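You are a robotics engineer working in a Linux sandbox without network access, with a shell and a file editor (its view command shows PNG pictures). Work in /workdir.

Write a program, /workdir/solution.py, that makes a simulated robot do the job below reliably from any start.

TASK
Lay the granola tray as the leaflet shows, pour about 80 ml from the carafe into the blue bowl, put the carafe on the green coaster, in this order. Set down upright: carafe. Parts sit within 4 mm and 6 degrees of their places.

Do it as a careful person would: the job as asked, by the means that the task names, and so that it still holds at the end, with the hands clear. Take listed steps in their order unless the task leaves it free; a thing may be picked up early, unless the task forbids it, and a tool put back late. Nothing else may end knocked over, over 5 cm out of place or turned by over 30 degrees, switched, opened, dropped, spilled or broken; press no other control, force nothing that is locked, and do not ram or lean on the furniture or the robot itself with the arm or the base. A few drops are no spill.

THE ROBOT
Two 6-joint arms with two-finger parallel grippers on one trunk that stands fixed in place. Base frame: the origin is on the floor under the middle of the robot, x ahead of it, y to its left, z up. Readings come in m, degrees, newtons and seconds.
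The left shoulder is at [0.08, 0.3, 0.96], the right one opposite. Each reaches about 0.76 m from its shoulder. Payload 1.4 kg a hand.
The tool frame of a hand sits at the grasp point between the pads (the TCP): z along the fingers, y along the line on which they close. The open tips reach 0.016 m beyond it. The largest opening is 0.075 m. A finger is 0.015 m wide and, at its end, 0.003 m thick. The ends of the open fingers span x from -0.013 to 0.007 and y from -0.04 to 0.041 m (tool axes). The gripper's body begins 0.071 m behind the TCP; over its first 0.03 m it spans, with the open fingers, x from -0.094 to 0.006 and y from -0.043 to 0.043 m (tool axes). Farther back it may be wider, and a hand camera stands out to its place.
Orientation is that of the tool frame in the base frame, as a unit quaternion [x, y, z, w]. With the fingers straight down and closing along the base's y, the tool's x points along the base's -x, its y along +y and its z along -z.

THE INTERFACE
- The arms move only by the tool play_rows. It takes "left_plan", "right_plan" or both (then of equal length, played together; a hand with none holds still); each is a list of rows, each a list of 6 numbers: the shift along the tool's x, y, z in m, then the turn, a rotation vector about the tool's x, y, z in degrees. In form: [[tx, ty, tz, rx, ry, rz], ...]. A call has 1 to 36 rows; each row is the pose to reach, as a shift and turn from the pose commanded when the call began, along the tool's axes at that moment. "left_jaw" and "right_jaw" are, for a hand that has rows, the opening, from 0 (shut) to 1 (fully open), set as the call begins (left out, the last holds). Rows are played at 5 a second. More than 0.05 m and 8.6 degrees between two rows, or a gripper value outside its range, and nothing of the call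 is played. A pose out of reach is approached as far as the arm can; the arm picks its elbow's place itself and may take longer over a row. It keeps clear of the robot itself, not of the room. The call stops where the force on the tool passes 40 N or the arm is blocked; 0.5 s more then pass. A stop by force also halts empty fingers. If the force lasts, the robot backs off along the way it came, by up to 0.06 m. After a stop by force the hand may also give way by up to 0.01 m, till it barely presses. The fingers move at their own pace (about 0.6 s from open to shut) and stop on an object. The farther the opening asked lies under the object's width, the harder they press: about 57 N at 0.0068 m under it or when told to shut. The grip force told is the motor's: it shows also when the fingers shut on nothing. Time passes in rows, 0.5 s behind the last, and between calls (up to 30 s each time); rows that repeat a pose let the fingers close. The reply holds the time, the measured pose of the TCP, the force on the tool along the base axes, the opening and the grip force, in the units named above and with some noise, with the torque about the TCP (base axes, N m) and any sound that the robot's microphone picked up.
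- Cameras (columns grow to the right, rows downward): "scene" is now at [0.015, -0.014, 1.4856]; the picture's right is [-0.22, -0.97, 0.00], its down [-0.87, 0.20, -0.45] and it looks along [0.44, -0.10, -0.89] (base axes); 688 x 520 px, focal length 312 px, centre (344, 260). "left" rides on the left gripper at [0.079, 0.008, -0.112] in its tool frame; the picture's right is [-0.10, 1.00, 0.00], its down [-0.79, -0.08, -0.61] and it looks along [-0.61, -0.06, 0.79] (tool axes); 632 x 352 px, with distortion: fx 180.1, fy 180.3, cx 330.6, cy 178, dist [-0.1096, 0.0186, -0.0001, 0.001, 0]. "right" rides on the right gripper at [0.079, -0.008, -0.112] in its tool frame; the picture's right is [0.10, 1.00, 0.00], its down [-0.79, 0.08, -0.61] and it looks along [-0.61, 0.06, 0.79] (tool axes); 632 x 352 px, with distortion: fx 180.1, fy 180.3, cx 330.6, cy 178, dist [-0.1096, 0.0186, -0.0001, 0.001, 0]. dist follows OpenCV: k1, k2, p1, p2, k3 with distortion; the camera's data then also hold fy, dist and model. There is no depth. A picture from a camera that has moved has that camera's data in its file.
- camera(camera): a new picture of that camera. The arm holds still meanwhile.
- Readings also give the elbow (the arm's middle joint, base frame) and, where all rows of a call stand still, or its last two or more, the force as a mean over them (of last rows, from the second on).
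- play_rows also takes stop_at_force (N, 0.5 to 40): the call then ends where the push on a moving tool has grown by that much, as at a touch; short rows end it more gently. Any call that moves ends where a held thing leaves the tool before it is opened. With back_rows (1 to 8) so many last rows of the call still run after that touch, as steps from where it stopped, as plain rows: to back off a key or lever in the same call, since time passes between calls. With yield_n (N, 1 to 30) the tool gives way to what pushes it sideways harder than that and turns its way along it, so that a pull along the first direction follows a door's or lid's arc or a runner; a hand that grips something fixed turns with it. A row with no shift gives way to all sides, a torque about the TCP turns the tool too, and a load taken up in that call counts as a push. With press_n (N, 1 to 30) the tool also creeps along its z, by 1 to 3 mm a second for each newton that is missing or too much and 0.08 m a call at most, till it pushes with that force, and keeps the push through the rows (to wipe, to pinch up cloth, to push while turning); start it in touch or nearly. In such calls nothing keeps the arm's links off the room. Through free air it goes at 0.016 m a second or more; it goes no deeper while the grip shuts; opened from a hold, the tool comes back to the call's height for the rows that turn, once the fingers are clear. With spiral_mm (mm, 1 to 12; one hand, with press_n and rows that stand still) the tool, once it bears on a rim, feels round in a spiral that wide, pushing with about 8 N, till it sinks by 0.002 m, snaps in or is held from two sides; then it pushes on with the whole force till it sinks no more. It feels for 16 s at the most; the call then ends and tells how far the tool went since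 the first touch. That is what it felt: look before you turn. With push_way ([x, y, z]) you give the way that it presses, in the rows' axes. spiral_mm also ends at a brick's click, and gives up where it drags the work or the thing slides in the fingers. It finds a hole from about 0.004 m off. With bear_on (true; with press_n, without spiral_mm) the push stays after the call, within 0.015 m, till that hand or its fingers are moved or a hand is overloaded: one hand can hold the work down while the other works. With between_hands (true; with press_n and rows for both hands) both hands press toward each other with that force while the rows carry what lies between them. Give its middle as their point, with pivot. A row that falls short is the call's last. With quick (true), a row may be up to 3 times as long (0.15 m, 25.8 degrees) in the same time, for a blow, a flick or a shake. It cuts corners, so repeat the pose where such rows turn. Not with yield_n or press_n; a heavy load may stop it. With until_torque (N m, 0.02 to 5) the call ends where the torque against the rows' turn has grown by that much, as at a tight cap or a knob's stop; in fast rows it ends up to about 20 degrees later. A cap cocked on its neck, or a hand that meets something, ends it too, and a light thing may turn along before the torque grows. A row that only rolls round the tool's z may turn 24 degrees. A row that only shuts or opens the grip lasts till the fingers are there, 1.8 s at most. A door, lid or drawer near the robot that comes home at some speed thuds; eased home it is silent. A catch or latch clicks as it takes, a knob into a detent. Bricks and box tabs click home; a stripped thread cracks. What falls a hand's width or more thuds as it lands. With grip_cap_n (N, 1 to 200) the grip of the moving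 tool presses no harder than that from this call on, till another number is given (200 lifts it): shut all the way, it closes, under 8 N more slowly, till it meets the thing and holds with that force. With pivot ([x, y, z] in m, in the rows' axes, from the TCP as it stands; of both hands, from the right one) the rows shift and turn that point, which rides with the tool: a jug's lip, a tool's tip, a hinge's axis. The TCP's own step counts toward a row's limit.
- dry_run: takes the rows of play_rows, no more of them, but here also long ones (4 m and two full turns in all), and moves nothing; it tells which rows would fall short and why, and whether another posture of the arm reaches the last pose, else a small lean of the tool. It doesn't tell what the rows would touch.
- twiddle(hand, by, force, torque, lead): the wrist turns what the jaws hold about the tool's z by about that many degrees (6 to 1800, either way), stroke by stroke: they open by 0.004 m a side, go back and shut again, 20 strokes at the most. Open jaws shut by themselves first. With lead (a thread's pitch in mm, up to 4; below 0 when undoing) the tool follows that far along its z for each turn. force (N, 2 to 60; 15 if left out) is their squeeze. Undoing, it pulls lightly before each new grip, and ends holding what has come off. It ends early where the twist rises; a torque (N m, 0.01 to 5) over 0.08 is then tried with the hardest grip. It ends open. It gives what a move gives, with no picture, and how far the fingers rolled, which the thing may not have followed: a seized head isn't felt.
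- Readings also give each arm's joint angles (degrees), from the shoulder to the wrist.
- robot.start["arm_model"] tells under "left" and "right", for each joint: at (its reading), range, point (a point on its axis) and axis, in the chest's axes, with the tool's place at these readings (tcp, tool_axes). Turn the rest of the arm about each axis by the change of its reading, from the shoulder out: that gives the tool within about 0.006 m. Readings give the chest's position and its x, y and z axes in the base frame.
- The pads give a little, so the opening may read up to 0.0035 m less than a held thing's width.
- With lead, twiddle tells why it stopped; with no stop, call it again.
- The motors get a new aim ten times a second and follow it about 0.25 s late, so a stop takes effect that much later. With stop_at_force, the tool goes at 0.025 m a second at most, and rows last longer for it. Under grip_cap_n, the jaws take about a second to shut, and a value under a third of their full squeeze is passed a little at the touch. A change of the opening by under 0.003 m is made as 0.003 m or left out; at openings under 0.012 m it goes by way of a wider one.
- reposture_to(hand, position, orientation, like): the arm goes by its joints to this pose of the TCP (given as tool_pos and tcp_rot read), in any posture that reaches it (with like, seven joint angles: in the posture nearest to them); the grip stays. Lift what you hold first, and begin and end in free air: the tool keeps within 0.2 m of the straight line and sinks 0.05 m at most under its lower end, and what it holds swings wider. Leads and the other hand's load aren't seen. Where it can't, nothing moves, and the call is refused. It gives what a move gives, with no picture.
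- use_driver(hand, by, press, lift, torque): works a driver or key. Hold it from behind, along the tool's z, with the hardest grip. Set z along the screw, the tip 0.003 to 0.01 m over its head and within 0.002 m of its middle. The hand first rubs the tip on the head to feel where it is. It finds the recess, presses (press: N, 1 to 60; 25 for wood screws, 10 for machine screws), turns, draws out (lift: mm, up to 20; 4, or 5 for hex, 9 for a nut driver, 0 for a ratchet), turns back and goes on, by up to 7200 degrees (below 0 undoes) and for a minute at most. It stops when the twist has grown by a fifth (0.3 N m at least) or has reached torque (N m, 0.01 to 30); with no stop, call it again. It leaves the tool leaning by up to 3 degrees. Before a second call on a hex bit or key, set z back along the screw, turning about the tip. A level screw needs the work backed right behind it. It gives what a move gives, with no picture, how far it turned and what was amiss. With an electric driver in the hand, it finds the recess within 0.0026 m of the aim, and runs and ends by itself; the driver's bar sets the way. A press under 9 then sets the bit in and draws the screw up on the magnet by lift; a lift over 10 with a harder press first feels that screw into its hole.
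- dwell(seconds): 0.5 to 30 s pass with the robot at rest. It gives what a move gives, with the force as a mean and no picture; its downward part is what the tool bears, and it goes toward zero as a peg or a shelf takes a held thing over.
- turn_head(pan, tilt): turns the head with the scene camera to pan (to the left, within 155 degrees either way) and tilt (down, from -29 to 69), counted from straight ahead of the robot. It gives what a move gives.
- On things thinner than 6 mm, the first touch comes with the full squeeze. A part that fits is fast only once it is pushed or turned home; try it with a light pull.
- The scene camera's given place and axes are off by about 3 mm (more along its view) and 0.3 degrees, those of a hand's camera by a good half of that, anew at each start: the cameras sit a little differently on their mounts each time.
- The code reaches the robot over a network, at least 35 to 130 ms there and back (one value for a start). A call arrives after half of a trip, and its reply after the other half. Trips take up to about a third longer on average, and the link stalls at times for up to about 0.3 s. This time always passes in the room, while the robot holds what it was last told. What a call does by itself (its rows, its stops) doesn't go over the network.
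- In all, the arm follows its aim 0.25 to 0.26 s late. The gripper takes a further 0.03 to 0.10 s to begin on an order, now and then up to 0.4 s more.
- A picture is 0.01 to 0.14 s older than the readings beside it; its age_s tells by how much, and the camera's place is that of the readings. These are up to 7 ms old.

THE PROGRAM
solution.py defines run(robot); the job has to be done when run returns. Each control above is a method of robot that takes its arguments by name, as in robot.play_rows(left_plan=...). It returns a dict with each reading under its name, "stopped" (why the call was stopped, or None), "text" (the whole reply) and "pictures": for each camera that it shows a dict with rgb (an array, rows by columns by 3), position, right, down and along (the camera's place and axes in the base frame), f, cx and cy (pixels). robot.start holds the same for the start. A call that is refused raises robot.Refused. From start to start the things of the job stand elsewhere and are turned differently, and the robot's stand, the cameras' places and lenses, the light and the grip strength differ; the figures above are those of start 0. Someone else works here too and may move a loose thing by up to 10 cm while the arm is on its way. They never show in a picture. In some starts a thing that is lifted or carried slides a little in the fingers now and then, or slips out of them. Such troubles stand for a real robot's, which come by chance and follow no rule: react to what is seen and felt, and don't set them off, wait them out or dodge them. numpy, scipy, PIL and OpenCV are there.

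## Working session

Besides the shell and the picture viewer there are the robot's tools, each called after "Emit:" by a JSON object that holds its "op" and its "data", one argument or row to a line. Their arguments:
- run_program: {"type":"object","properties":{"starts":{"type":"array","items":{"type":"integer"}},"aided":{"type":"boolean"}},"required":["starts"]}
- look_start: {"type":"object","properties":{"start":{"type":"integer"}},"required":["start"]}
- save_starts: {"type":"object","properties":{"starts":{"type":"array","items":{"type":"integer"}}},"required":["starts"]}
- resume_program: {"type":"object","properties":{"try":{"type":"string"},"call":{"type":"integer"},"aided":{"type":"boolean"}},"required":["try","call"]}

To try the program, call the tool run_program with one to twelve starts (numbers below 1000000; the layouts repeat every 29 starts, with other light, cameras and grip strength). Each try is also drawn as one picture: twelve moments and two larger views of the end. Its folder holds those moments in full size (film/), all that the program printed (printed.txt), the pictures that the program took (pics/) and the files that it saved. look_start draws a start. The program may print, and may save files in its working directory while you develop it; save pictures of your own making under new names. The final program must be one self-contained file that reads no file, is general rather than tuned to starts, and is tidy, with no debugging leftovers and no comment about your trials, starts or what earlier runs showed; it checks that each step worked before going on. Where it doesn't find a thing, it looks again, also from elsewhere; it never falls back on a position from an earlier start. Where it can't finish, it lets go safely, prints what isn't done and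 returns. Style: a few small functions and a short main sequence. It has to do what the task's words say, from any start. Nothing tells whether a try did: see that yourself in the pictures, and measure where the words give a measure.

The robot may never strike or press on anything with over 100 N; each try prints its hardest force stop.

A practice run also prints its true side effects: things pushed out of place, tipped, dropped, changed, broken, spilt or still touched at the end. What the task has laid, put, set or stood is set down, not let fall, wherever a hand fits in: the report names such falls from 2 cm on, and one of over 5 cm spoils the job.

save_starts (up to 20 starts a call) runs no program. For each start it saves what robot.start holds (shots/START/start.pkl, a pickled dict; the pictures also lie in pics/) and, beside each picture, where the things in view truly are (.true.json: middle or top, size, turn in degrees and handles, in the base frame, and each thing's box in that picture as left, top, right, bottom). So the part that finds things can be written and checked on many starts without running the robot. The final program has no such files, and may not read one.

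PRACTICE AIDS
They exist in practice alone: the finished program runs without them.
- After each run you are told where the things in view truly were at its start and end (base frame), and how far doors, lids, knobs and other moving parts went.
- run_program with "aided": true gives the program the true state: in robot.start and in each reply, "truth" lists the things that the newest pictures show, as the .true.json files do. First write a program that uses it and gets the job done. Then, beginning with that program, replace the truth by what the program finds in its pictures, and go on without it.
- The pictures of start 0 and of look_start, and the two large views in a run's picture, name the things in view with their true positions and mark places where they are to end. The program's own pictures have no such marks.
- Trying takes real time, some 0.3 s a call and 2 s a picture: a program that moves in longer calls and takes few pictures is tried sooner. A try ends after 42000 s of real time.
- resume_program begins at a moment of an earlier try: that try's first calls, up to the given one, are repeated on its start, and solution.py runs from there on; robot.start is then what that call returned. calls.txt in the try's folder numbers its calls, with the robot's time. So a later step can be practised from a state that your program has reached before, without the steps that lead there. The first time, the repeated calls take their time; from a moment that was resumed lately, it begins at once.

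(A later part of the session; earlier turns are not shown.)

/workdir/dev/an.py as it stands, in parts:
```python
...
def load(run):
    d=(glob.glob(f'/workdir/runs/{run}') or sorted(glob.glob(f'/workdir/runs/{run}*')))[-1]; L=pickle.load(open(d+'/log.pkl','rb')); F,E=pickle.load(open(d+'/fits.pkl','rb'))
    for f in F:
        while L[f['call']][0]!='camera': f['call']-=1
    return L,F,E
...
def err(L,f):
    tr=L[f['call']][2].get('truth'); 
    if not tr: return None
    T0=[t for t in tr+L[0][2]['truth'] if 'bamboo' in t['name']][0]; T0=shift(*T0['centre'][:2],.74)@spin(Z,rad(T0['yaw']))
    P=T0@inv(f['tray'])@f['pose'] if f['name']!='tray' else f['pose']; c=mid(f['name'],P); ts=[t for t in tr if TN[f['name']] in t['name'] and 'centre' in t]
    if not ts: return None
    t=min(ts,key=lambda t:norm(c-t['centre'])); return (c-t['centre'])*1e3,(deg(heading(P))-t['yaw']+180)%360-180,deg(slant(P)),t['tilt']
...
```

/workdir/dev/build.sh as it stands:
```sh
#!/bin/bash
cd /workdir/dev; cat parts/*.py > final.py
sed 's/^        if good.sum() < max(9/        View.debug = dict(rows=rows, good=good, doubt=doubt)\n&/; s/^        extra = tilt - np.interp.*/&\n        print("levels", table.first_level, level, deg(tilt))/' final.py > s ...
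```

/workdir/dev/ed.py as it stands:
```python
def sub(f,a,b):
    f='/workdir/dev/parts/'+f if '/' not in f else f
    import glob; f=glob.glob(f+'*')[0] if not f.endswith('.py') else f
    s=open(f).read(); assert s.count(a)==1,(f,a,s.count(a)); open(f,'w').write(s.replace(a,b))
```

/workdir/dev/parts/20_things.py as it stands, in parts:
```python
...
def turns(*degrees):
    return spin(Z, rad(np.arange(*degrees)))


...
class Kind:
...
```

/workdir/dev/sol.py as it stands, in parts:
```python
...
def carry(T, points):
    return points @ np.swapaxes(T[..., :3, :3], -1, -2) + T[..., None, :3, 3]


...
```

View /workdir/dev/a.png

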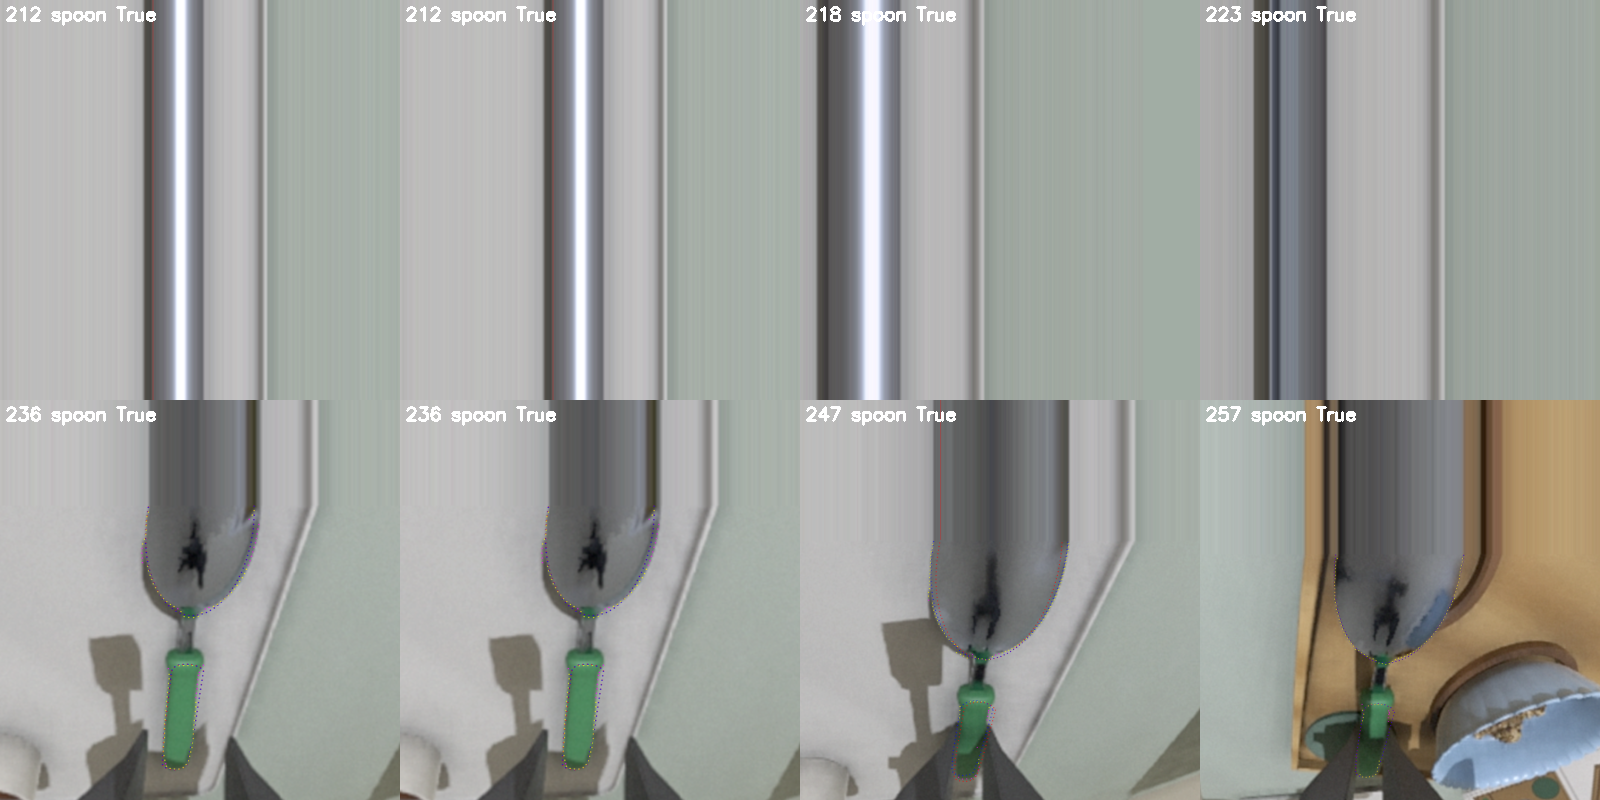

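```bash
cd /workdir/dev; python an.py 032_start106/ full 218:spoon 223:spoon; cat > sp1.py <<'EOF'
"""all spoon grips: where the fingertips were in the spoon's frame, and what came of it"""
from an import *
np.set_printoptions(precision=1)
for d in sorted(glob.glob('/workdir/runs/02[4-9]*')+glob.glob('/workdir/runs/03*')):
    import os
    if not os.path.exists(d+'/fits.pkl'): continue
    L,F,E=load(d.split('/')[-1]+'/')
    for c,n,r in E:
        if n!='pick' or r[1]!='spoon': continue
        s=r[0]; i=[i for i in range(c,len(L)) if L[i][1] and 'grip_cap_n' in L[i][1]][0]
        if L[i][1]['grip_cap_n']!=25 or i>c+45: continue
        f=[f for f in F if f['call']<i and f['name']=='spoon'][-1]; g=[f for f in F if f['call']>i and f['name']=='spoon'][0]
        a=inv(f['pose'])@g['tools'][s=='right']; tr=lambda k:([t for t in L[k][2].get('truth') or [] if 'spoon' in t['name']]+[dict(tilt=-1,centre=[0,0,0])])[0]
        tips=carry(a,np.array([(0,.0165,.016),(0,-.0165,.016)]))*1e3; e=err(L,f)
        print(d[-11:],i,s[0],'x%.0f y%.1f tipz %s lean%.0f %s'%(a[0,3]*1e3,tips[:,1].mean(),tips[:,2],deg(np.arcsin(abs(a[0,2]))),'H' if a[0,0]>0 else 'T'),'ez%.1f'%(e[0][2] if e else 0),'dz%.1f'%(1e3*(L[i][2][s+'_tool_pos'][2]-L[i-1][2][s+'_tool_pos'][2])) if s+'_tool_pos' in L[i-1][2] else '','op%.1f'%(L[i][2][s+'_opening']*1e3),'tilt',tr(i)['tilt'],tr(i+2)['tilt'])
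EOF
python sp1.py
```

```text
/024_start0 303 r x-24 y-1.4 tipz [5.7 5.8] lean21 T ez0.6  op17.9 tilt 1 1
/024_start1 349 r x-54 y1.0 tipz [7.3 2.2] lean0 H ez0.8 dz-1.2 op20.7 tilt 3 3
/024_start1 395 l x-53 y-2.0 tipz [1.8 7.7] lean1 T ez2.1 dz-0.5 op20.1 tilt 8 8
/024_start1 439 r x-21 y3.6 tipz [8.1 1.5] lean1 T ez1.8 dz0.1 op18.0 tilt 4 4
/024_start1 482 r x-26 y-0.8 tipz [2.3 2.5] lean1 T ez-1.0 dz-4.3 op18.4 tilt 3 3
024_start11 432 r x-18 y-0.3 tipz [ 5.7 11.2] lean32 H ez0.4 dz-1.4 op18.1 tilt 4 4
024_start11 479 l x-61 y3.3 tipz [ 5. 10.] lean31 T ez0.7 dz-0.8 op20.5 tilt 2 2
024_start11 523 r x-60 y-1.4 tipz [7.2 7.1] lean21 T ez0.6 dz0.0 op20.7 tilt 1 1
024_start11 583 r x-26 y-1.9 tipz [7.  2.8] lean11 T ez6.1 dz-0.6 op18.1 tilt 10 10
024_start11 634 r x-28 y1.4 tipz [7.9 3.2] lean20 T ez2.0 dz-0.7 op18.2 tilt 6 6
024_start11 688 r x-25 y2.0 tipz [6.7 1.1] lean11 T ez2.7 dz-3.0 op18.2 tilt 8 8
024_start11 732 r x-26 y0.5 tipz [8.5 2.6] lean31 T ez2.6  op17.7 tilt 1 1
024_start11 772 r x-28 y0.4 tipz [7.7 1.9] lean20 T ez1.6 dz-0.1 op18.1 tilt 3 3
024_start11 810 r x-24 y1.4 tipz [8.2 2.5] lean20 T ez2.5  op17.9 tilt 1 1
024_start17 221 r x-28 y0.4 tipz [4.5 4.3] lean20 T ez0.4  op18.2 tilt 6 6
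024_start17 258 r x-59 y0.2 tipz [3.3 3.2] lean20 T ez0.9  op20.9 tilt 1 1
024_start20 220 r x-26 y0.2 tipz [3.4 3.6] lean10 T ez-0.1  op18.2 tilt 1 1
027_start22 296 r x-26 y-1.7 tipz [5.9 6.3] lean20 T ez-1.4 dz0.1 op18.4 tilt 1 1
027_start22 333 l x-16 y1.0 tipz [4.7 4.5] lean20 H ez1.3  op17.7 tilt 0 2
027_start23 343 r x-18 y-0.5 tipz [3.4 3.4] lean20 H ez-0.9  op18.0 tilt 1 1
028_start16 417 r x-28 y-0.8 tipz [4.3 4.3] lean20 T ez0.4 dz-0.1 op18.5 tilt 0 0
028_start16 456 l x-15 y-2.7 tipz [6.7 1.1] lean40 H ez1.6  op17.9 tilt 1 1
028_start16 501 l x-48 y-2.4 tipz [10.5  4.6] lean41 H ez1.3 dz-0.5 op20.2 tilt 2 3
028_start19 429 r x-19 y-1.4 tipz [10.   4.4] lean22 H ez-0.5 dz-0.5 op17.7 tilt 1 2
028_start19 471 l x-16 y-0.1 tipz [8.5 3.1] lean40 H ez1.8 dz1.8 op17.7 tilt 7 8
028_start21 309 r x-25 y-0.8 tipz [2.5 2.6] lean10 T ez0.7  op18.3 tilt 2 1
028_start26 280 r x-25 y-0.8 tipz [4.  3.9] lean10 T ez0.4  op18.2 tilt 1 1
028_start27 276 r x-25 y-0.6 tipz [5.2 5.4] lean11 T ez0.1 dz0.0 op18.2 tilt 2 2
029_start16 308 r x-27 y-0.8 tipz [5.  5.2] lean20 T ez0.5 dz-0.3 op18.5 tilt 0 1
029_start16 347 l x-16 y-3.0 tipz [11.   4.6] lean41 H ez1.7  op17.6 tilt 7 8
029_start16 389 l x-48 y-1.2 tipz [10.   3.8] lean41 H ez1.3 dz-1.3 op20.0 tilt 3 5
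029_start19 192 r x-17 y0.1 tipz [9.7 4.4] lean21 H ez-1.5 dz-0.7 op17.7 tilt 1 2
029_start19 232 l x-15 y-1.4 tipz [8.8 3. ] lean40 H ez1.9  op17.7 tilt 8 8
029_start19 268 l x-15 y-3.2 tipz [10.6  4.7] lean40 H ez1.1  op17.4 tilt 9 10
029_start19 303 l x-15 y-2.6 tipz [10.1  4.3] lean40 H ez1.2  op17.7 tilt 2 3
029_start21 428 r x-25 y-0.0 tipz [3.8 3.7] lean10 T ez0.7 dz0.0 op18.3 tilt 4 3
029_start28 329 r x-27 y-1.1 tipz [4.3 4.4] lean10 T ez0.5 dz-0.2 op18.0 tilt 5 4
029_start29 331 r x-25 y0.1 tipz [4.9 4.6] lean21 T ez0.4  op18.1 tilt 1 1
029_start30 190 r x-18 y0.0 tipz [3.4 3.4] lean10 H ez-0.2  op18.0 tilt 1 1
029_start30 224 l x-53 y-0.6 tipz [3.7 3.7] lean0 H ez0.2  op20.8 tilt 1 1
029_start30 260 r x-25 y-0.4 tipz [0.  5.6] lean10 T ez1.8  op18.0 tilt 8 7
029_start30 301 r x-24 y1.4 tipz [8.2 2.4] lean0 T ez0.7  op18.0 tilt 2 2
029_start31 236 r x-26 y0.3 tipz [4.2 3.9] lean10 T ez0.7 dz-0.2 op18.0 tilt 0 1
029_start32 369 r x-16 y-0.4 tipz [ 5.8 11.5] lean41 H ez-0.1 dz-0.5 op17.6 tilt 4 5
029_start32 413 l x-26 y0.2 tipz [3.7 3.8] lean20 T ez0.6 dz0.2 op18.2 tilt 4 4
029_start32 463 r x-60 y1.1 tipz [8.7 2.8] lean21 T ez1.2 dz-1.0 op20.8 tilt 0 1
030_start33 237 r x-26 y-0.7 tipz [2.8 2.7] lean10 T ez0.8  op18.2 tilt 0 0
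030_start34 328 r x-28 y1.5 tipz [4.8 4.6] lean20 T ez0.5  op18.2 tilt 2 2
030_start35 222 r x-60 y-1.4 tipz [5.2 5.3] lean31 T ez0.4 dz-0.2 op21.3 tilt 0 0
030_start35 262 l x-24 y-2.1 tipz [3.  8.9] lean20 T ez0.2  op17.9 tilt 3 3
030_start35 308 r x-23 y3.5 tipz [2.3 8.4] lean1 H ez0.8 dz0.0 op18.4 tilt 1 1
030_start36 180 r x-18 y-0.1 tipz [3.5 3.2] lean10 H ez0.6 dz-0.1 op17.9 tilt 2 2
030_start36 229 l x-28 y0.5 tipz [5.7 5.7] lean20 T ez1.1 dz0.2 op18.2 tilt 2 2
030_start36 272 r x-26 y-0.2 tipz [4.9 5.1] lean11 T ez1.7 dz0.0 op18.2 tilt 2 2
030_start37 282 r x-18 y-1.2 tipz [3.1 8.6] lean21 H ez0.3 dz-1.1 op17.9 tilt 1 1
030_start37 318 l x-29 y-1.7 tipz [2.5 2.7] lean30 T ez0.5  op18.2 tilt 2 1
030_start38 315 r x-24 y0.4 tipz [3.7 3.8] lean0 T ez0.6 dz0.0 op18.2 tilt 2 2
030_start39 305 r x-25 y-0.4 tipz [3. 3.] lean10 T ez0.5  op18.1 tilt 0 1
030_start40 312 r x-21 y1.1 tipz [ 5.8 12. ] lean31 H ez0.2 dz-1.0 op18.0 tilt 1 2
030_start40 357 l x-57 y-0.7 tipz [6.  5.4] lean21 T ez1.0 dz-0.4 op20.9 tilt 1 2
030_start40 403 r x-26 y0.6 tipz [7.3 7.3] lean31 T ez1.4 dz-0.1 op18.2 tilt 3 4
030_start41 278 r x-20 y1.4 tipz [5.9 6.1] lean0 H ez0.4  op17.9 tilt 1 1
030_start42 243 r x-16 y-0.5 tipz [2.5 2.6] lean20 H ez0.8 dz-0.4 op17.9 tilt 2 2
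32_start106 222 r x-51 y-1.0 tipz [8.1 2.6] lean21 H ez-1.4 dz-1.7 op14.7 tilt 43 83
32_start106 246 r x-16 y-0.3 tipz [8.2 2.8] lean22 H ez0.4 dz-1.4 op17.9 tilt 173 173
32_start106 288 l x-17 y-0.3 tipz [11.3  5.4] lean41 H ez2.0  op17.0 tilt 174 173
32_start106 327 l x-15 y-3.8 tipz [10.6  4.6] lean41 H ez1.4 dz-1.2 op17.3 tilt 173 172
32_start109 207 r x-28 y0.5 tipz [4.2 4.3] lean20 T ez-0.1  op18.1 tilt 1 1
32_start109 239 r x-28 y0.2 tipz [4.1 4.1] lean20 T ez-1.2  op18.1 tilt 1 0
```

View /workdir/dev/a.png

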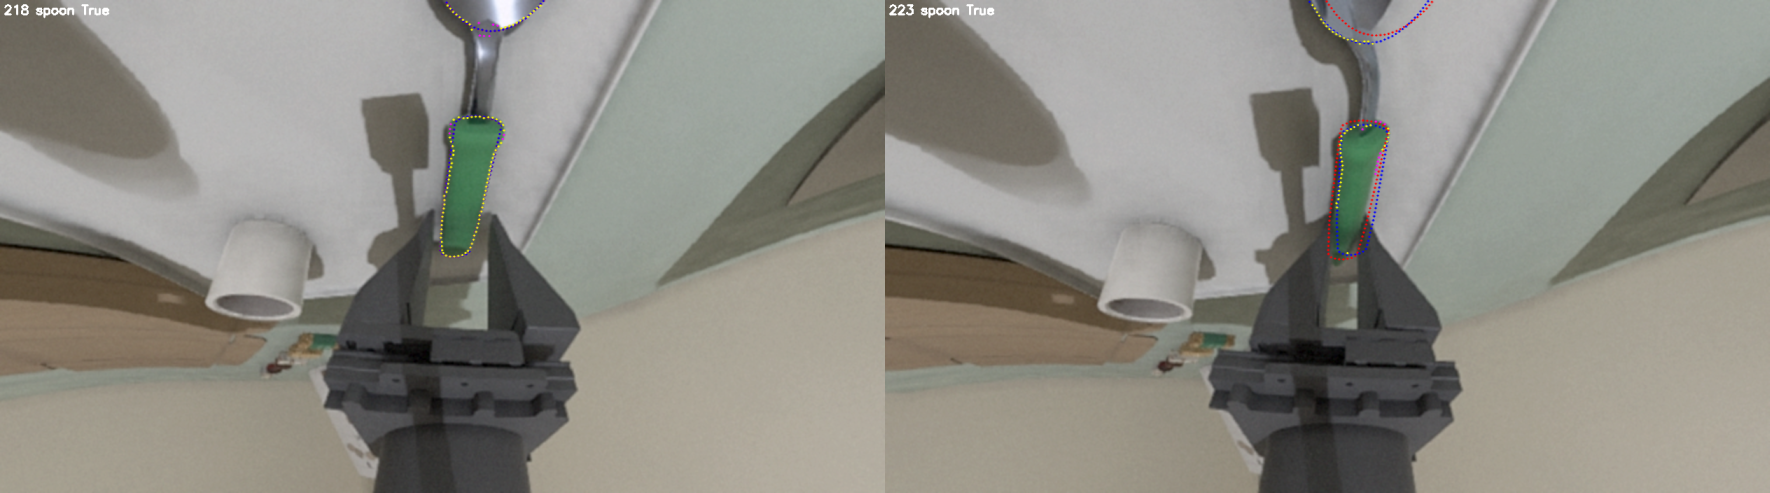

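```bash
cd /workdir/dev; cat plan2.py; python plan2.py > /tmp/p_old.txt; cat > e8.py <<'EOF'
from ed import sub
sub('20','''    return Kind("spoon", np.r_[handle, head], outlines, marks, 0.55, turns(0, 360, 3),
                grips=grips([(-22, 0, 11.5), (-55, 0, 11)], (20, 10, 30, 0, 40, -10), (0, 10, -10), (0, 180), bite=9),
''','''    leans, middle, tail = (20, 10, 30, 0, 40, -10), (-22, 0, 11.5), (-55, 0, 11)
    upright = grips([middle, tail], leans, (0,), (0, 180), bite=9)
    tilted = grips([middle], leans, (8, -8), (0, 180), bite=9)      # the tail lies too low: it would roll
    return Kind("spoon", np.r_[handle, head], outlines, marks, 0.55, turns(0, 360, 3), grips=np.r_[upright, tilted],
''')
EOF
python e8.py; ./build.sh; python plan2.py > /tmp/p_new.txt; paste -d'\n' <(cut -d'|' -f2 /tmp/p_old.txt | nl -v0) <(cut -d'|' -f2 /tmp/p_new.txt| nl -v0) | grep -B1 -A0 '+' | head -70
```

```text
from plan1 import *
for s in range(29):
    T=table(s)
    if len(T.others())<8: print(s,'missing'); continue
    o=[leg(T,T.bowl,BOWL_PLACE)]
    for c,p in zip(T.clusters,CLUSTER_PLACES): c.put(T.tray.pose()@p,ROUGH)
    try: o+=[leg(T,T.spoon,SPOON_PLACE),leg(T,T.pot,POT_PLACE)]
    except RecursionError: o+=['REC']
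    print(s,' | '.join(o))
     0	 Rsp c3.0 l10 g39/5.3 s31/42 
     1	 Rsp c14.4 l14 g32/8.5 s25/17+[-32 -82   0] Lsp c11.2 l0 g5/7.6 s13/7+[-106    0   90] Rsp c4.9 l0 g5/5.6 s15/14 
     1	 Rsp c14.0 l0 g40/8.1 s22/14+[-32 -82   0] Lsp c10.8 l0 g5/7.6 s13/7+[-106    0   90] Rsp c4.8 l0 g5/5.6 s15/14 
--
     2	 Rsp c3.0 l10 g38/5.3 s29/42 
     3	 Rsp c8.6 l41 g56/2.3 s56/30+[-32 -82   0] Lsp c3.9 l20 g5/4.9 s32/37 
     3	 Rsp c9.9 l41 g54/1.4 s57/28+[-32 -82   0] Lsp c3.9 l20 g5/4.9 s32/37 
--
     5	 Rsp c3.0 l20 g38/4.9 s39/50 
     6	 Rsp c8.7 l30 g39/5.5 s33/36+[-32 -82 180] Lsp c5.2 l22 g3/4.0 s39/35 
     6	 Rsp c8.2 l30 g39/5.5 s33/36+[-32 -82 180] Lsp c5.0 l30 g4/3.8 s36/41 
     7	 Rsp c10.6 l10 g46/6.7 s48/23+[-32 -82   0] Lsp c7.8 l31 g3/3.7 s26/11 
     7	 Rsp c10.5 l10 g46/6.7 s48/23+[-32 -82   0] Lsp c7.8 l31 g4/3.9 s25/11 
     8	 Rsp c7.4 l20 g51/5.3 s49/32+[-32 -82   0] Lsp c4.5 l30 g4/4.5 s46/31 
     8	 Rsp c7.3 l30 g43/6.5 s53/37+[-32 -82   0] Lsp c4.4 l30 g4/4.5 s46/31 
--
    10	 Rsp c2.9 l10 g38/5.3 s42/45 
    11	 Rsp c10.0 l40 g45/5.7 s38/48+[-32 -82   0] Lsp c6.6 l41 g6/11.8 s39/42+[-106    0   90] Rsp c3.4 l30 g12/4.5 s40/48 
    11	 Rsp c9.8 l40 g45/5.7 s38/48+[-32 -82   0] Lsp c6.6 l30 g4/13.4 s40/39+[-106    0   90] Rsp c3.3 l30 g12/4.5 s40/48 
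--
    13	 Rsp c3.0 l20 g46/5.0 s42/34 
    14	 Rsp c6.7 l22 g34/14.4 s20/22+[-106    0   90] Lsp c4.1 l22 g11/3.4 s20/29 
    14	 Rsp c8.0 l13 g34/14.8 s20/23+[-106    0   90] Lsp c4.5 l21 g9/3.8 s22/25 
--
    15	 Rsp c3.0 l10 g38/5.3 s29/43 
    16	 Rsp c7.1 l20 g38/11.1 s48/38+[-106    0   90] Lsp c4.9 l31 g8/2.6 s26/24 
    16	 Rsp c7.5 l30 g39/13.4 s45/39+[-106    0   90] Lsp c5.3 l31 g7/3.1 s28/20 
--
    18	 Rsp c3.8 l20 g51/5.0 s27/22 
    19	 Rsp c9.5 l22 g38/7.8 s35/19+[-100   -4  105] Lsp c6.7 l41 g4/1.9 s20/26 
    19	 Rsp c11.0 l21 g41/6.5 s33/19+[-100   -4  105] Lsp c7.6 l41 g3/2.1 s21/22 
```

```bash
cd /workdir; ls; ls dev | head -100; cat dev/build.sh; wc -l dev/final.py solution.py; cat dev/full.txt
```

```text
dev
pics
runs
shots
solution.py
start0
__pycache__
a.png
an.py
b.png
ba.pkl
ba.py
base.py
bp.pkl
bp.py
bp2.py
bp3.py
bp4.py
build.sh
c.png
ca1.py
ca2.py
cal1.py
cal2.py
cal3.py
cl.py
cl2.py
cl3.py
cl4.py
cl5.py
ctl.py
d26.py
d28.py
d29.py
d30.py
d31.py
d32.py
e1.py
e2.py
e3.py
e4.py
e5.py
e6.py
e7.py
e8.py
ed.py
ev1.py
ev2.py
ev3.py
exp.py
final.py
foot.py
fric.py
fric2.py
full.txt
gr.py
head.txt
inj.txt
k4.py
k5.py
k6.py
kfit.py
kfit2.py
kfit3.py
kfit4.py
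kin.py
lagstat.py
last2.py
lay.py
lead.py
leaf.pkl
leaf.py
leaflet_top.png
lf.pkl
lf.py
lf2.py
lf3.py
lf4.py
lf5.py
lo.py
lo2.py
lo3.py
lv.py
lv2.py
mont.py
moved.py
parts
parts_c5
parts_c6
parts_c7
parts_c8
parts_c9
path.py
plan0.py
plan1.py
plan2.py
pm.py
pnp.py
rec.py
reg.py
rel.py
rf.py
rl.py
score.py
see.py
sh.py
#!/bin/bash
cd /workdir/dev; cat parts/*.py > final.py
sed 's/^        if good.sum() < max(9/        View.debug = dict(rows=rows, good=good, doubt=doubt)\n&/; s/^        extra = tilt - np.interp.*/&\n        print("levels", table.first_level, level, deg(tilt))/' final.py > sol.py
  1373 dev/final.py
  1370 solution.py
  2743 total
import sys; sys.path.insert(0,'/workdir/dev')
import importlib.util
spec=importlib.util.spec_from_file_location('mytrace','/workdir/dev/spy.py'); tr=importlib.util.module_from_spec(spec); spec.loader.exec_module(tr)
from sol import *
S=tr.sol
def run(robot): tr.go(robot,main)
def main(robot): S.run(robot)
```

```bash
cd /workdir; sed -n 1,480p dev/final.py
```

```text
"""Lays the granola tray, pours 80 ml into the bowl and sets the carafe on its coaster.

The scene camera finds the things. A Kalman filter lays their outlines on the edges in the
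hand pictures, and so learns both where they are and how far the arms' readings are off.
Lengths are in metres, angles in radians, and a pose is a 4 x 4 matrix.
"""
import copy
import itertools
from contextlib import suppress
from dataclasses import dataclass

import cv2
import numpy as np
from numpy import degrees as deg, radians as rad
from numpy.linalg import inv, norm
from scipy.linalg import block_diag
from scipy.ndimage import gaussian_filter1d, maximum_filter1d, uniform_filter1d
from scipy.spatial import ConvexHull
from scipy.spatial.transform import Rotation

MM = 0.001
X, Y, Z = range(3)


class Trouble(Exception):
    """A step did not work."""


# ---------------------------------------------------------------- poses and shapes

def spin(axis, angle):
    cos, sin = np.cos(angle), np.sin(angle)
    i, j = (axis + 1) % 3, (axis + 2) % 3
    T = np.tile(np.eye(4), np.shape(angle) + (1, 1))
    T[..., i, i], T[..., i, j], T[..., j, i], T[..., j, j] = cos, -sin, sin, cos
    return T


def shift(x=0.0, y=0.0, z=0.0):
    offset = np.stack(np.broadcast_arrays(x, y, z), -1)
    T = np.tile(np.eye(4), offset.shape[:-1] + (1, 1))
    T[..., :3, 3] = offset
    return T


def pose(rotation, position):
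    T = np.eye(4)
    T[:3, :3], T[:3, 3] = rotation.as_matrix(), position
    return T


def as_pose(twist):
    return pose(Rotation.from_rotvec(twist[3:]), twist[:3])


def as_twist(T):
    return np.r_[T[:3, 3], Rotation.from_matrix(T[:3, :3]).as_rotvec()]


def carry(T, points):
    return points @ np.swapaxes(T[..., :3, :3], -1, -2) + T[..., None, :3, 3]


def heading(T):
    return np.arctan2(T[1, 0], T[0, 0])


def slant(T):
    return np.arccos(np.clip(T[2, 2], -1, 1))


def levelled(T, height):
    return shift(T[0, 3], T[1, 3], height) @ spin(Z, heading(T))


def lathe(*profile, at=(0, 0), count=36):
    """Rings of points, from (radius, height) pairs in mm."""
    turn = np.linspace(0, 2 * np.pi, count, endpoint=False)
    return MM * np.vstack([np.c_[at[0] + r * np.cos(turn), at[1] + r * np.sin(turn), np.full(count, z)]
                           for r, z in profile])


def frame(half_x, half_y, z, at=(0, 0), count=12):
    """Points round a level rectangle, from sizes in mm."""
    corners = np.array([(-1, -1, 1), (1, -1, 1), (1, 1, 1), (-1, 1, 1)]) * (half_x, half_y, z) + (*at, 0)
    return MM * np.linspace(corners, np.roll(corners, -1, 0), count, endpoint=False).reshape(-1, 3)


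def block(*sections):
    """Corners of a convex piece, from sections (x from, x to, y from, y to, z) in mm."""
    return MM * np.array([(x, y, s[4]) for s in sections for x in s[:2] for y in s[2:4]])


# ---------------------------------------------------------------- the arms' build

UPPER_ARM, FOREARM, CRANK, WRIST, HAND, HAND_OFFSET = 0.264, 0.2522, rad(13.76), 0.0739, 0.1665, 0.0437
LOW, HIGH = rad([-100, -30, 35, -84, -84, -114]), rad([100, 112, 160, 84, 84, 114])
FRICTION_LAG = rad([0.56, 1.5, 0.9, 0.92, 0.82, 0.83])      # how far each joint trails its command
BACKLASH = rad([0.16, 0.09, 0.03, 0.04, 0.1, 0.08])         # the part of this that the readings do not show
JOINT_SCATTER = rad([0.08, 0.25, 0.2, 0.2, 0.17, 0.2])      # how exactly a small step can be made
STIFFNESS = np.array([80, 80, 80, 10, 10, 10])              # N m per radian
BODY_MIDDLE, BODY_REACH = (0, 0, 0.93), (0.16, 0.42, 0.08)
WIDEST = 0.075
FINGER = [block((-7, 7, 0, 3, 16), (-13, 7, 0, 5.5, 9), (-48, 7, 0, 17, -25)),
          block((-48, 7, 0, 17, -25), (-90, 7, 0, 26, -43), (-90, 7, 0, 26, -62))]
PALM = [block((-94, 7, -50, 50, -62), (-94, 7, -45, 45, -105)),
        block((-78, -10, -34, 34, -105), (-95, 10, -50, 50, -230)),
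        block((-15, 102, -20, 20, -106), (-15, 102, -20, 20, -136))]


def forward(base, joints):
    swing, shoulder, elbow, pitch, yaw, roll = np.moveaxis(joints, -1, 0)
    return (shift(*base) @ spin(Z, swing) @ shift(0.02) @ spin(Y, shoulder) @ shift(z=UPPER_ARM)
            @ spin(Y, elbow - CRANK) @ shift(z=FOREARM) @ spin(Y, pitch + CRANK) @ shift(z=WRIST)
            @ spin(X, yaw) @ spin(Z, roll) @ shift(HAND_OFFSET, 0, HAND))


def inverse(base, T):
    x, y, z = np.moveaxis((T @ [-HAND_OFFSET, 0, -HAND, 1])[..., :3] - base, -1, 0)
    swing = np.arctan2(y, x)
    R = spin(Z, -swing) @ T
    tip = np.arctan2(R[..., 0, 2], R[..., 2, 2]) % (2 * np.pi)
    out, up = np.hypot(x, y) - 0.02 - WRIST * np.sin(tip), z - WRIST * np.cos(tip)
    bend = np.arccos(np.clip((out**2 + up**2 - UPPER_ARM**2 - FOREARM**2) / (2 * UPPER_ARM * FOREARM), -1, 1))
    shoulder = np.arctan2(out, up) - np.arctan2(FOREARM * np.sin(bend), UPPER_ARM + FOREARM * np.cos(bend))
    return np.stack([swing, shoulder, bend + CRANK, tip - shoulder - bend - CRANK,
                     -np.arcsin(np.clip(R[..., 1, 2], -1, 1)), np.arctan2(R[..., 1, 0], R[..., 1, 1])], -1)


def slack(base, joints):
    """How far an arm is from its joints' ends and, with 4 mm for a degree, from the robot's own body."""
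    outside = np.abs(carry(forward(base, joints), np.vstack(PALM)) - BODY_MIDDLE) - BODY_REACH
    return np.minimum(np.minimum(joints - LOW, HIGH - joints).min(-1), rad(outside.max(-1).min(-1) / (4 * MM)))


def gripper(opening):
    """The hand as convex pieces in the tool frame."""
    return [(piece + (0, opening / 2, 0)) * (1, side, 1) for piece in FINGER for side in (1, -1)] + PALM


def clearance(tools, pieces, points):
    """For each tool pose, how near the pieces that ride with it come to any of the points."""
    gaps = np.full(len(tools), 1.0)
    planes = [np.unique(ConvexHull(piece).equations.round(5), axis=0).astype(np.float32) for piece in pieces]
    for i, local in enumerate(carry(inv(tools), points).astype(np.float32)):
        local = local[norm(local - (0, 0, -0.06), axis=1) < 0.22]
        if len(local):
            gaps[i] = min((local @ plane[:, :3].T + plane[:, 3]).max(1).min() for plane in planes)
    return gaps


def grips(spots, leans, tilts=(0,), turns=(0,), bite=8):
    """Tool poses that close on a spot (mm) of a thing, this far (mm) beyond the grasp point."""
    return np.array([shift(*np.multiply(spot, MM)) @ spin(Z, rad(turn)) @ spin(X, rad(tilt))
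                     @ spin(Y, rad(180 - lean)) @ shift(2 * MM, 0, -bite * MM)
                     for spot, lean, tilt, turn in itertools.product(spots, leans, tilts, turns)])


# ---------------------------------------------------------------- the things

TABLE, START_HEIGHT, FLOOR = 0.74, 0.7435, 8 * MM     # FLOOR: the tray's, above the table
ANY_EDGE, DARK_LINE, WOOD_BEGINS = "any edge", "dark line", "wood begins"

# A tone is log brightness, log red/green and log green/blue. These are middle and spread, against the table's;
# the oats are measured against what lies round them.
SHADE, REDNESS = np.float32((-0.7, 0.06, 0.12)), np.float32((0.08, 1, 0))     # shade does not change the redness
COLOURS = {"white": ((0.1, 0.05, -0.03), (0.6, 0.045, 0.07)),
           "wood": ((-0.4, 0.29, 0.39), (0.8, 0.13, 0.16)),
           "cork": ((-0.7, -0.3, 0.17), (0.7, 0.14, 0.12)),
           "blue": ((0, -0.17, -0.24), (1.2, 0.16, 0.15)),
           "oats": ((-1.1, 0.2, 0.38), (0.8, 0.14, 0.22)),
           "green": ((-0.6, -0.54, 0.37), (0.9, 0.24, 0.2)),
           "steel": ((-0.9, 0.03, -0.03), (0.6, 0.1, 0.13)),
           "syrup": ((-1.2, 0.53, 0.4), (0.6, 0.2, 0.3))}


def on_tray(x, y, z=0, turn=0):
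    return shift(x * MM, y * MM, FLOOR + z * MM) @ spin(Z, rad(turn))


# The places that the leaflet shows, in the tray's frame.
BOWL_PLACE, POT_PLACE, SPOON_PLACE = on_tray(-6, 12), on_tray(-108, 68), on_tray(108, 0, turn=90)
CLUSTER_PLACES = [on_tray(-6, 31.6, 4), on_tray(-23, 2.2, 4), on_tray(11, 2.2, 4)]
COASTER = on_tray(-100, -65, 4)


def spread(across, up, tilt, turn):
    """Standard deviations of a pose, from mm and degrees."""
    return np.r_[across * MM, across * MM, up * MM, rad([tilt, tilt, turn])]


def turns(*degrees):
    return spin(Z, rad(np.arange(*degrees)))


@dataclass
class Outline:
    """A convex piece of a thing, and how the tone changes from outside it to inside."""
    points: np.ndarray
    step: object
    rough: float = 0.2 * MM
    side: int = 0           # 1 or -1: only the half toward or away from the camera shows
    top: float = np.inf     # nothing shows above this height


@dataclass(eq=False)
class Kind:
    name: str
    solid: np.ndarray       # points on its surface; the origin is the middle of its foot
    outlines: list
    marks: list             # (points, colour, weight) that tell it in a picture; a round one first
    least: float            # the score that its marks have to reach
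    headings: np.ndarray = None     # the turns to try in a search, unless it is round
    grips: np.ndarray = None        # the best first
    width: float = 0.0      # between the pads
    opening: float = 0.0    # of the fingers to take it
    parting: float = 0.016  # how far they part to leave it
    squeeze: float = 0.0    # N
    weight: float = 0.0     # N
    play: tuple = (1.5, 3, 4, 3)    # how it may shift in the fingers, as for spread()
    rests: tuple = ()       # where it can wait on the tray for another grip or the other hand


def dots(*profile, at=(0, 0)):
    return lathe(*profile, at=at, count=10)


def oval_bar(*sections):
    """Points round oval sections (x, half width, half thickness, height) in mm."""
    turn = np.linspace(0, 2 * np.pi, 12, endpoint=False)
    return MM * np.vstack([np.c_[np.full(12, x), w * np.cos(turn), z + t * np.sin(turn)] for x, w, t, z in sections])


def leaflet_kind():
    sheet = lambda points: carry(spin(Y, rad(-70)) @ shift(141 * MM), points)
    page = np.vstack([frame(141 * share, 210 * share, 0) for share in (1, 0.8, 0.6, 0.4)])
    margin, beside = (sheet(frame(141 + out, 210 + out, 0)) for out in (-5, 10))
    low = margin[:, Z] < 0.1    # higher up, the wall behind it is white too
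    marks = [(margin[low], "white", 0.8), (beside[low], "white", -0.8), (sheet(frame(100, 150, 0)), DARK_LINE, 1)]
    return Kind("leaflet", sheet(page), [], marks, 0.7, turns(-16, 17, 2))


def tray_kind():
    box, coaster = np.r_[frame(150, 115, 0), frame(150, 115, 20)], (-100, -65)
    solid = np.r_[frame(147, 112, 20, count=30), frame(26, 109, 14, (108, 0), count=24)]
    outlines = [Outline(box, WOOD_BEGINS), Outline(lathe((40, 8.5), (40, 12), at=coaster), (0, -0.6, -0.2))]
    marks = [(dots((33, 12), at=coaster), "cork", 0.3), (frame(142, 107, 15, count=8), "wood", 0.7),
             (frame(160, 125, 10, count=8), "wood", -0.7)]
    return Kind("tray", solid, outlines, marks, 0.62, turns(0, 360, 3))


def bowl_kind():
    body = lathe((41, 0.7), (46.7, 8), (49, 18), (52, 30), (54, 40), (59.8, 47.3))
    marks = [(dots((53, 47), (45, 47)), "blue", 1), (lathe((66, 45), count=20), "blue", -0.7)]
    rim = grips([(0, 52, 30)], (20, 10, 30, 40, 50), [-16], bite=0)
    both = np.stack([rim, np.diag([1, -1, 1, 1]) @ rim @ np.diag([1, -1, 1, 1])], 1).reshape(-1, 4, 4)
    inside = lathe((38, 5), (43, 11), (46, 20), (49, 30), (52, 40), (55, 47))
    return Kind("bowl", np.r_[body, inside], [Outline(body, (0, -0.11, -0.11), 0.6 * MM)], marks, 0.45,
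                grips=both, width=4 * MM, opening=40 * MM, parting=34 * MM, squeeze=40, weight=0.9)


def cluster_kind():
    body = lathe((12.7, 1), (14.9, 6), (11.7, 13), (5.7, 21.8), count=16)
    marks = [(dots((9, 12), (4, 12)), "oats", 1), (dots((22, 12), (27, 12)), "oats", -1.5)]
    return Kind("cluster", body, [Outline(body, (0, 0.2, 0.35), 1.2 * MM)], marks, 0.74,
                grips=grips([(0, 0, 13)], (15, 22, 8, 28, 34, 40), bite=6.5), width=28 * MM, opening=39 * MM,
                parting=7 * MM, squeeze=4, play=(1.5, 2, 2, 0), rests=[COASTER])


def spoon_kind():
    handle = oval_bar((-98.5, 4, 2, 5.4), (-92.5, 10.8, 5.6, 5.4), (-50, 10.9, 7.3, 9), (10.7, 8.6, 6.3, 15.6))
    head = lathe((20.7, 10), (12.4, 2.4)) * (1.46, 1, 1) + (68.3 * MM, 0, 0)
    marks = [(dots((5, 9), at=(-44, 0)), "green", 0.1), (frame(48, 5, 9, (-44, 0), 5), "green", 0.65),
             (frame(63, 19, 9, (-44, 0), 5), "green", -0.5), (dots((12, 8), at=(70, 0)), "steel", 0.25)]
    outlines = [Outline(handle, (0, -0.35, 0.05), 0.7 * MM), Outline(head, ANY_EDGE, 0.7 * MM)]
    leans, middle, tail = (20, 10, 30, 0, 40, -10), (-22, 0, 11.5), (-55, 0, 11)
    upright = grips([middle, tail], leans, (0,), (0, 180), bite=9)
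    tilted = grips([middle], leans, (8, -8), (0, 180), bite=9)      # the tail lies too low: it would roll
    return Kind("spoon", np.r_[handle, head], outlines, marks, 0.55, turns(0, 360, 3), grips=np.r_[upright, tilted],
                width=21 * MM, opening=33 * MM, parting=11 * MM, squeeze=25, weight=0.3,
                rests=[on_tray(x, y, z, turn + back) for back in (0, 180)
                       for x, y, z, turn in ((-32, -82, 2, 0), (-106, 0, 4, 90), (-100, -4, 4, 105))])


def pot_kind():
    body, mouth = lathe((22.3, 1.8), (22.4, 15), (22.5, 30), (22.5, 42.5)), lathe((18.3, 44))
    outlines = [Outline(body, ANY_EDGE), Outline(mouth, (0, 0.5, 0.3), side=1), Outline(mouth, (-0.4, 0, 0), side=-1)]
    marks = [(dots((8, 38), (3, 38)), "syrup", 0.6), (dots((22, 44)), "white", 0.4)]
    return Kind("pot", body, outlines, marks, 0.62, grips=grips([(0, 0, 27)], (25, 35, 15, 45, 52), bite=2),
                width=45 * MM, opening=62 * MM, squeeze=20, weight=0.7, rests=[COASTER])


def carafe_kind():
    body = lathe((26, 0), (26, 25), (25.5, 50), (24.5, 75), (20, 95), (20, 112))
    outlines = [Outline(lathe((18.7, 111.3)), DARK_LINE),
                Outline(lathe((24.6, 4.3), (27, 8), (26.3, 55), (26, 74)), ANY_EDGE, 0.6 * MM, top=72 * MM),
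                Outline(lathe((24, 4.3), (24, 20)), (0.3, 0, 0), top=5 * MM)]
    marks = [(lathe((19, 111), count=24), DARK_LINE, 0.9), (dots((11, 111), (28, 111)), DARK_LINE, -0.6),
             (dots((12, 12), (12, 35)), "white", 0.4), (dots((12, 12), (12, 35)), DARK_LINE, -1)]
    return Kind("carafe", body, outlines, marks, 0.7, grips=grips([(0, 0, 62)], (60, 55, 65, 50), bite=2),
                width=50 * MM, opening=WIDEST, parting=26 * MM, squeeze=45, weight=2.6, play=(1.1, 0.4, 0.5, 0),
                rests=[on_tray(40, -78)])


LEAFLET, TRAY, BOWL, CLUSTER = leaflet_kind(), tray_kind(), bowl_kind(), cluster_kind()
SPOON, POT, CARAFE = spoon_kind(), pot_kind(), carafe_kind()


# ---------------------------------------------------------------- seeing

class Belief:
    """One Gaussian over all errors: of the arms, of the cameras and of the things' poses."""

    def __init__(self):
        self.mean, self.cov = np.zeros(0), np.zeros((0, 0))

    def add(self, sigma):
        part = np.arange(len(sigma)) + len(self.mean)
        self.mean, self.cov = np.pad(self.mean, (0, len(sigma))), np.pad(self.cov, (0, len(sigma)))
        self.forget(part, sigma)
        return part

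    def forget(self, part, sigma, keep=0.0):
        self.mean[part] *= keep
        self.cov[part] *= keep
        self.cov[:, part] *= keep
        self.cov[part, part] += np.square(sigma) * (1 - keep**2)


class Thing:
    def __init__(self, belief, kind):
        self.belief, self.kind, self.error = belief, kind, belief.add(np.zeros(6))
        self.anchor = self.holder = self.origin = None
        self.blanks = []        # where a hand went for it in vain
        self.fumbled = False    # whether it stayed behind when the hand last rose

    def put(self, at, sigma, holder=None):
        self.anchor, self.holder = at if holder is None else inv(holder.pose()) @ at, holder
        self.belief.forget(self.error, np.zeros(6))
        self.loosen(sigma)

    def loosen(self, sigma):
        self.belief.cov[self.error, self.error] += np.square(sigma) * (1, 1, 1, 1, 1, self.kind.headings is not None)

    def pose(self, state=None):
        state = self.belief.mean if state is None else state
        own = self.anchor @ as_pose(state[self.error])
        return own if self.holder is None else self.holder.pose(state) @ own

    def within(self, other):
        return inv(other.pose()) @ self.pose()

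    def distance(self, point):
        return norm(self.pose()[:2, 3] - point[:2])

    def points(self):
        return carry(self.pose(), self.kind.solid)

    def pieces(self):
        return [carry(self.pose(), outline.points) for outline in self.kind.outlines]


def tone_of(rgb):
    logs = np.log(cv2.GaussianBlur(rgb, (0, 0), 0.7) + 6)
    return np.dstack([logs.mean(2), -np.diff(logs, axis=2)])


def camera_pose(picture):
    axes = np.column_stack([picture[name] for name in ("right", "down", "along")])
    return pose(Rotation.from_matrix(axes), picture["position"])


class View:
    """A picture, with a function that gives the camera's pose from the errors that it depends on."""

    def __init__(self, picture, belief, pose_of, errors, hidden_by=()):
        self.belief, self.pose_of, self.errors = belief, pose_of, errors
        self.focal = np.array([picture["f"], picture.get("fy", picture["f"])])
        self.centre, self.lens = np.array([picture["cx"], picture["cy"]]), picture.get("dist", np.zeros(5))
        self.rgb = picture["rgb"].astype(np.float32)
        self.tone, self.blur = tone_of(self.rgb), 0.5
        self.free = np.pad(np.ones(np.subtract(self.rgb.shape[:2], 4), np.float32), 2) * ~self.covered(hidden_by)

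    def pose(self):
        return self.pose_of(self.belief.mean)

    def pixels(self, points, camera=None):
        local = carry(inv(self.pose() if camera is None else camera), points)
        x, y = np.moveaxis(local[..., :2] / np.maximum(local[..., 2:], MM), -1, 0)
        k1, k2, p1, p2, k3 = self.lens
        r = x * x + y * y
        gain = 1 + r * (k1 + r * (k2 + r * k3))
        bent = np.stack([x * gain + 2 * p1 * x * y + p2 * (r + 2 * x * x),
                         y * gain + 2 * p2 * x * y + p1 * (r + 2 * y * y)], -1)
        return np.clip(bent * self.focal + self.centre, -3000, 3000)

    @staticmethod
    def sample(image, pixels):
        return cv2.remap(image, pixels.astype(np.float32), None, cv2.INTER_LINEAR)

    def silhouette(self, points, camera):
        """Points 3 pixels apart on the outline of a convex piece, and its normals in the picture."""
        local = carry(inv(camera), points)
        ahead = local[:, 2] > 0.25 * norm(local[:, :2], axis=1)
        if ahead.sum() < 3:
            return np.zeros((0, 3)), np.zeros((0, 2))
        flat = (1000 * local[ahead, :2] / local[ahead, 2:]).astype(np.float32)
        corners = points[ahead][cv2.convexHull(flat, returnPoints=False)[:, 0]]
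        loop = np.linspace(corners, np.roll(corners, -1, 0), 8, endpoint=False, axis=1).reshape(-1, 3)
        loop = np.r_[loop, loop[:1]]
        way = np.r_[0, np.cumsum(np.clip(norm(np.diff(self.pixels(loop, camera), axis=0), axis=1), 1e-6, 100))]
        stations = np.arange(0, way[-1], min(3, way[-1] / 24))
        before, rim, after = (np.column_stack([np.interp(stations + d, way, c, period=way[-1]) for c in loop.T])
                              for d in (-1.5, 0, 1.5))
        du, dv = (self.pixels(after, camera) - self.pixels(before, camera)).T
        return rim, np.c_[dv, -du] / (np.hypot(du, dv)[:, None] + 1e-9)

    def covered(self, pieces):
        mask = np.zeros(self.rgb.shape[:2], np.uint8)
        for piece in pieces:
            rim = self.silhouette(piece, self.pose())[0]
            if len(rim):
                cv2.fillPoly(mask, [self.pixels(rim).round().astype(np.int32)], 1)
        return mask > 0

    def without(self, hidden):
        view = copy.copy(self)
        view.free = self.free * ~hidden
        return view

    def speckled(self):
        """The picture with only its speckled patches, brown on white. Nothing else tells oats from wood."""
        corners = np.float32(cv2.cornerHarris(self.tone[..., 0], 4, 3, 0.04) > 1.2e-6)
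        disc = cv2.getStructuringElement(cv2.MORPH_ELLIPSE, (9, 9))
        patches = cv2.morphologyEx(cv2.GaussianBlur(corners, (0, 0), 1.5), cv2.MORPH_OPEN, disc)
        view = copy.copy(self)
        view.rgb = 200 - np.clip(2.5 * patches - 1.25, 0, 1)[..., None] * np.float32((115, 133, 157))
        view.tone, view.blur = tone_of(view.rgb), 2
        return view

    def contrast(self, tone, step, pixels, normals, reach):
        """How well the tones along each normal show a step, at each offset."""
        inside, middle, outside = tone[:, 4:-12], tone[:, 8:-8], tone[:, 12:-4]
        if step == DARK_LINE:
            return (np.minimum(inside, outside) - middle)[..., 0] / 0.15
        if step == ANY_EDGE:
            return norm((inside - outside) * (1, 2, 2), axis=2) / 0.2
        if step == WOOD_BEGINS:
            beyond = pixels[:, None] + np.arange(0, reach + 12, 2)[:, None] * normals[:, None]
            ground = uniform_filter1d(self.sample(self.tone, beyond) @ REDNESS, 3).min(1, keepdims=True)
            return (np.minimum(inside @ REDNESS, ground + 0.22) - outside @ REDNESS) / 0.17
        return (inside - outside) @ step / np.dot(step, step)

    def edges(self, pixels, normals, step, reach):
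        """How far along each normal the best edge lies, and how well it shows (0 to 1)."""
        offsets = np.arange(-reach - 4, reach + 4.1, 0.5)
        line = pixels[:, None] + offsets[:, None] * normals[:, None]
        across = (normals[:, ::-1] * (-1, 1))[:, None]
        tone, rgb = (sum(self.sample(image, line + k * across) for k in (-1, 0, 1)) / 3
                     for image in (self.tone, self.rgb))
        tone = uniform_filter1d(tone, 3, axis=1)
        match = self.contrast(tone, step, pixels, normals, reach)
        match *= uniform_filter1d(self.sample(self.free, line), 15, axis=1)[:, 8:-8] > 0.99
        best = np.argmax(np.tanh(match) * (1 - 0.4 * (offsets[8:-8] / (reach + 2))**2), 1)
        each = np.arange(len(best))
        if step == DARK_LINE:
            sharp = gaussian_filter1d(tone[..., 0], 1.5, axis=1, order=2)
        else:
            inner, outer = rgb[each, best + 4] + 1, rgb[each, best + 12] + 1
            shade = 1 if step == ANY_EDGE else ((outer * inner).sum(1) / (inner * inner).sum(1))[:, None]
            sharp = np.einsum("ntc,nc->nt", gaussian_filter1d(rgb, 1, axis=1, order=1), outer - shade * inner)
        near = best[:, None] + 8 + np.arange(-3, 4)
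        sharp = np.take_along_axis(sharp, near, 1)
        peak = np.maximum(sharp - 0.6 * sharp.max(1, keepdims=True), 0) + 1e-9
        return (peak * offsets[near]).sum(1) / peak.sum(1), np.clip(2.5 * match[each, best] - 0.75, 0, 1)

    def matches(self, outlines, camera, reach):
        """Rows of: outline point, normal, edge pixel, strength, scatter in pixels, outline number."""
        rows = [np.zeros((0, 10))]
        for number, outline in enumerate(outlines):
```

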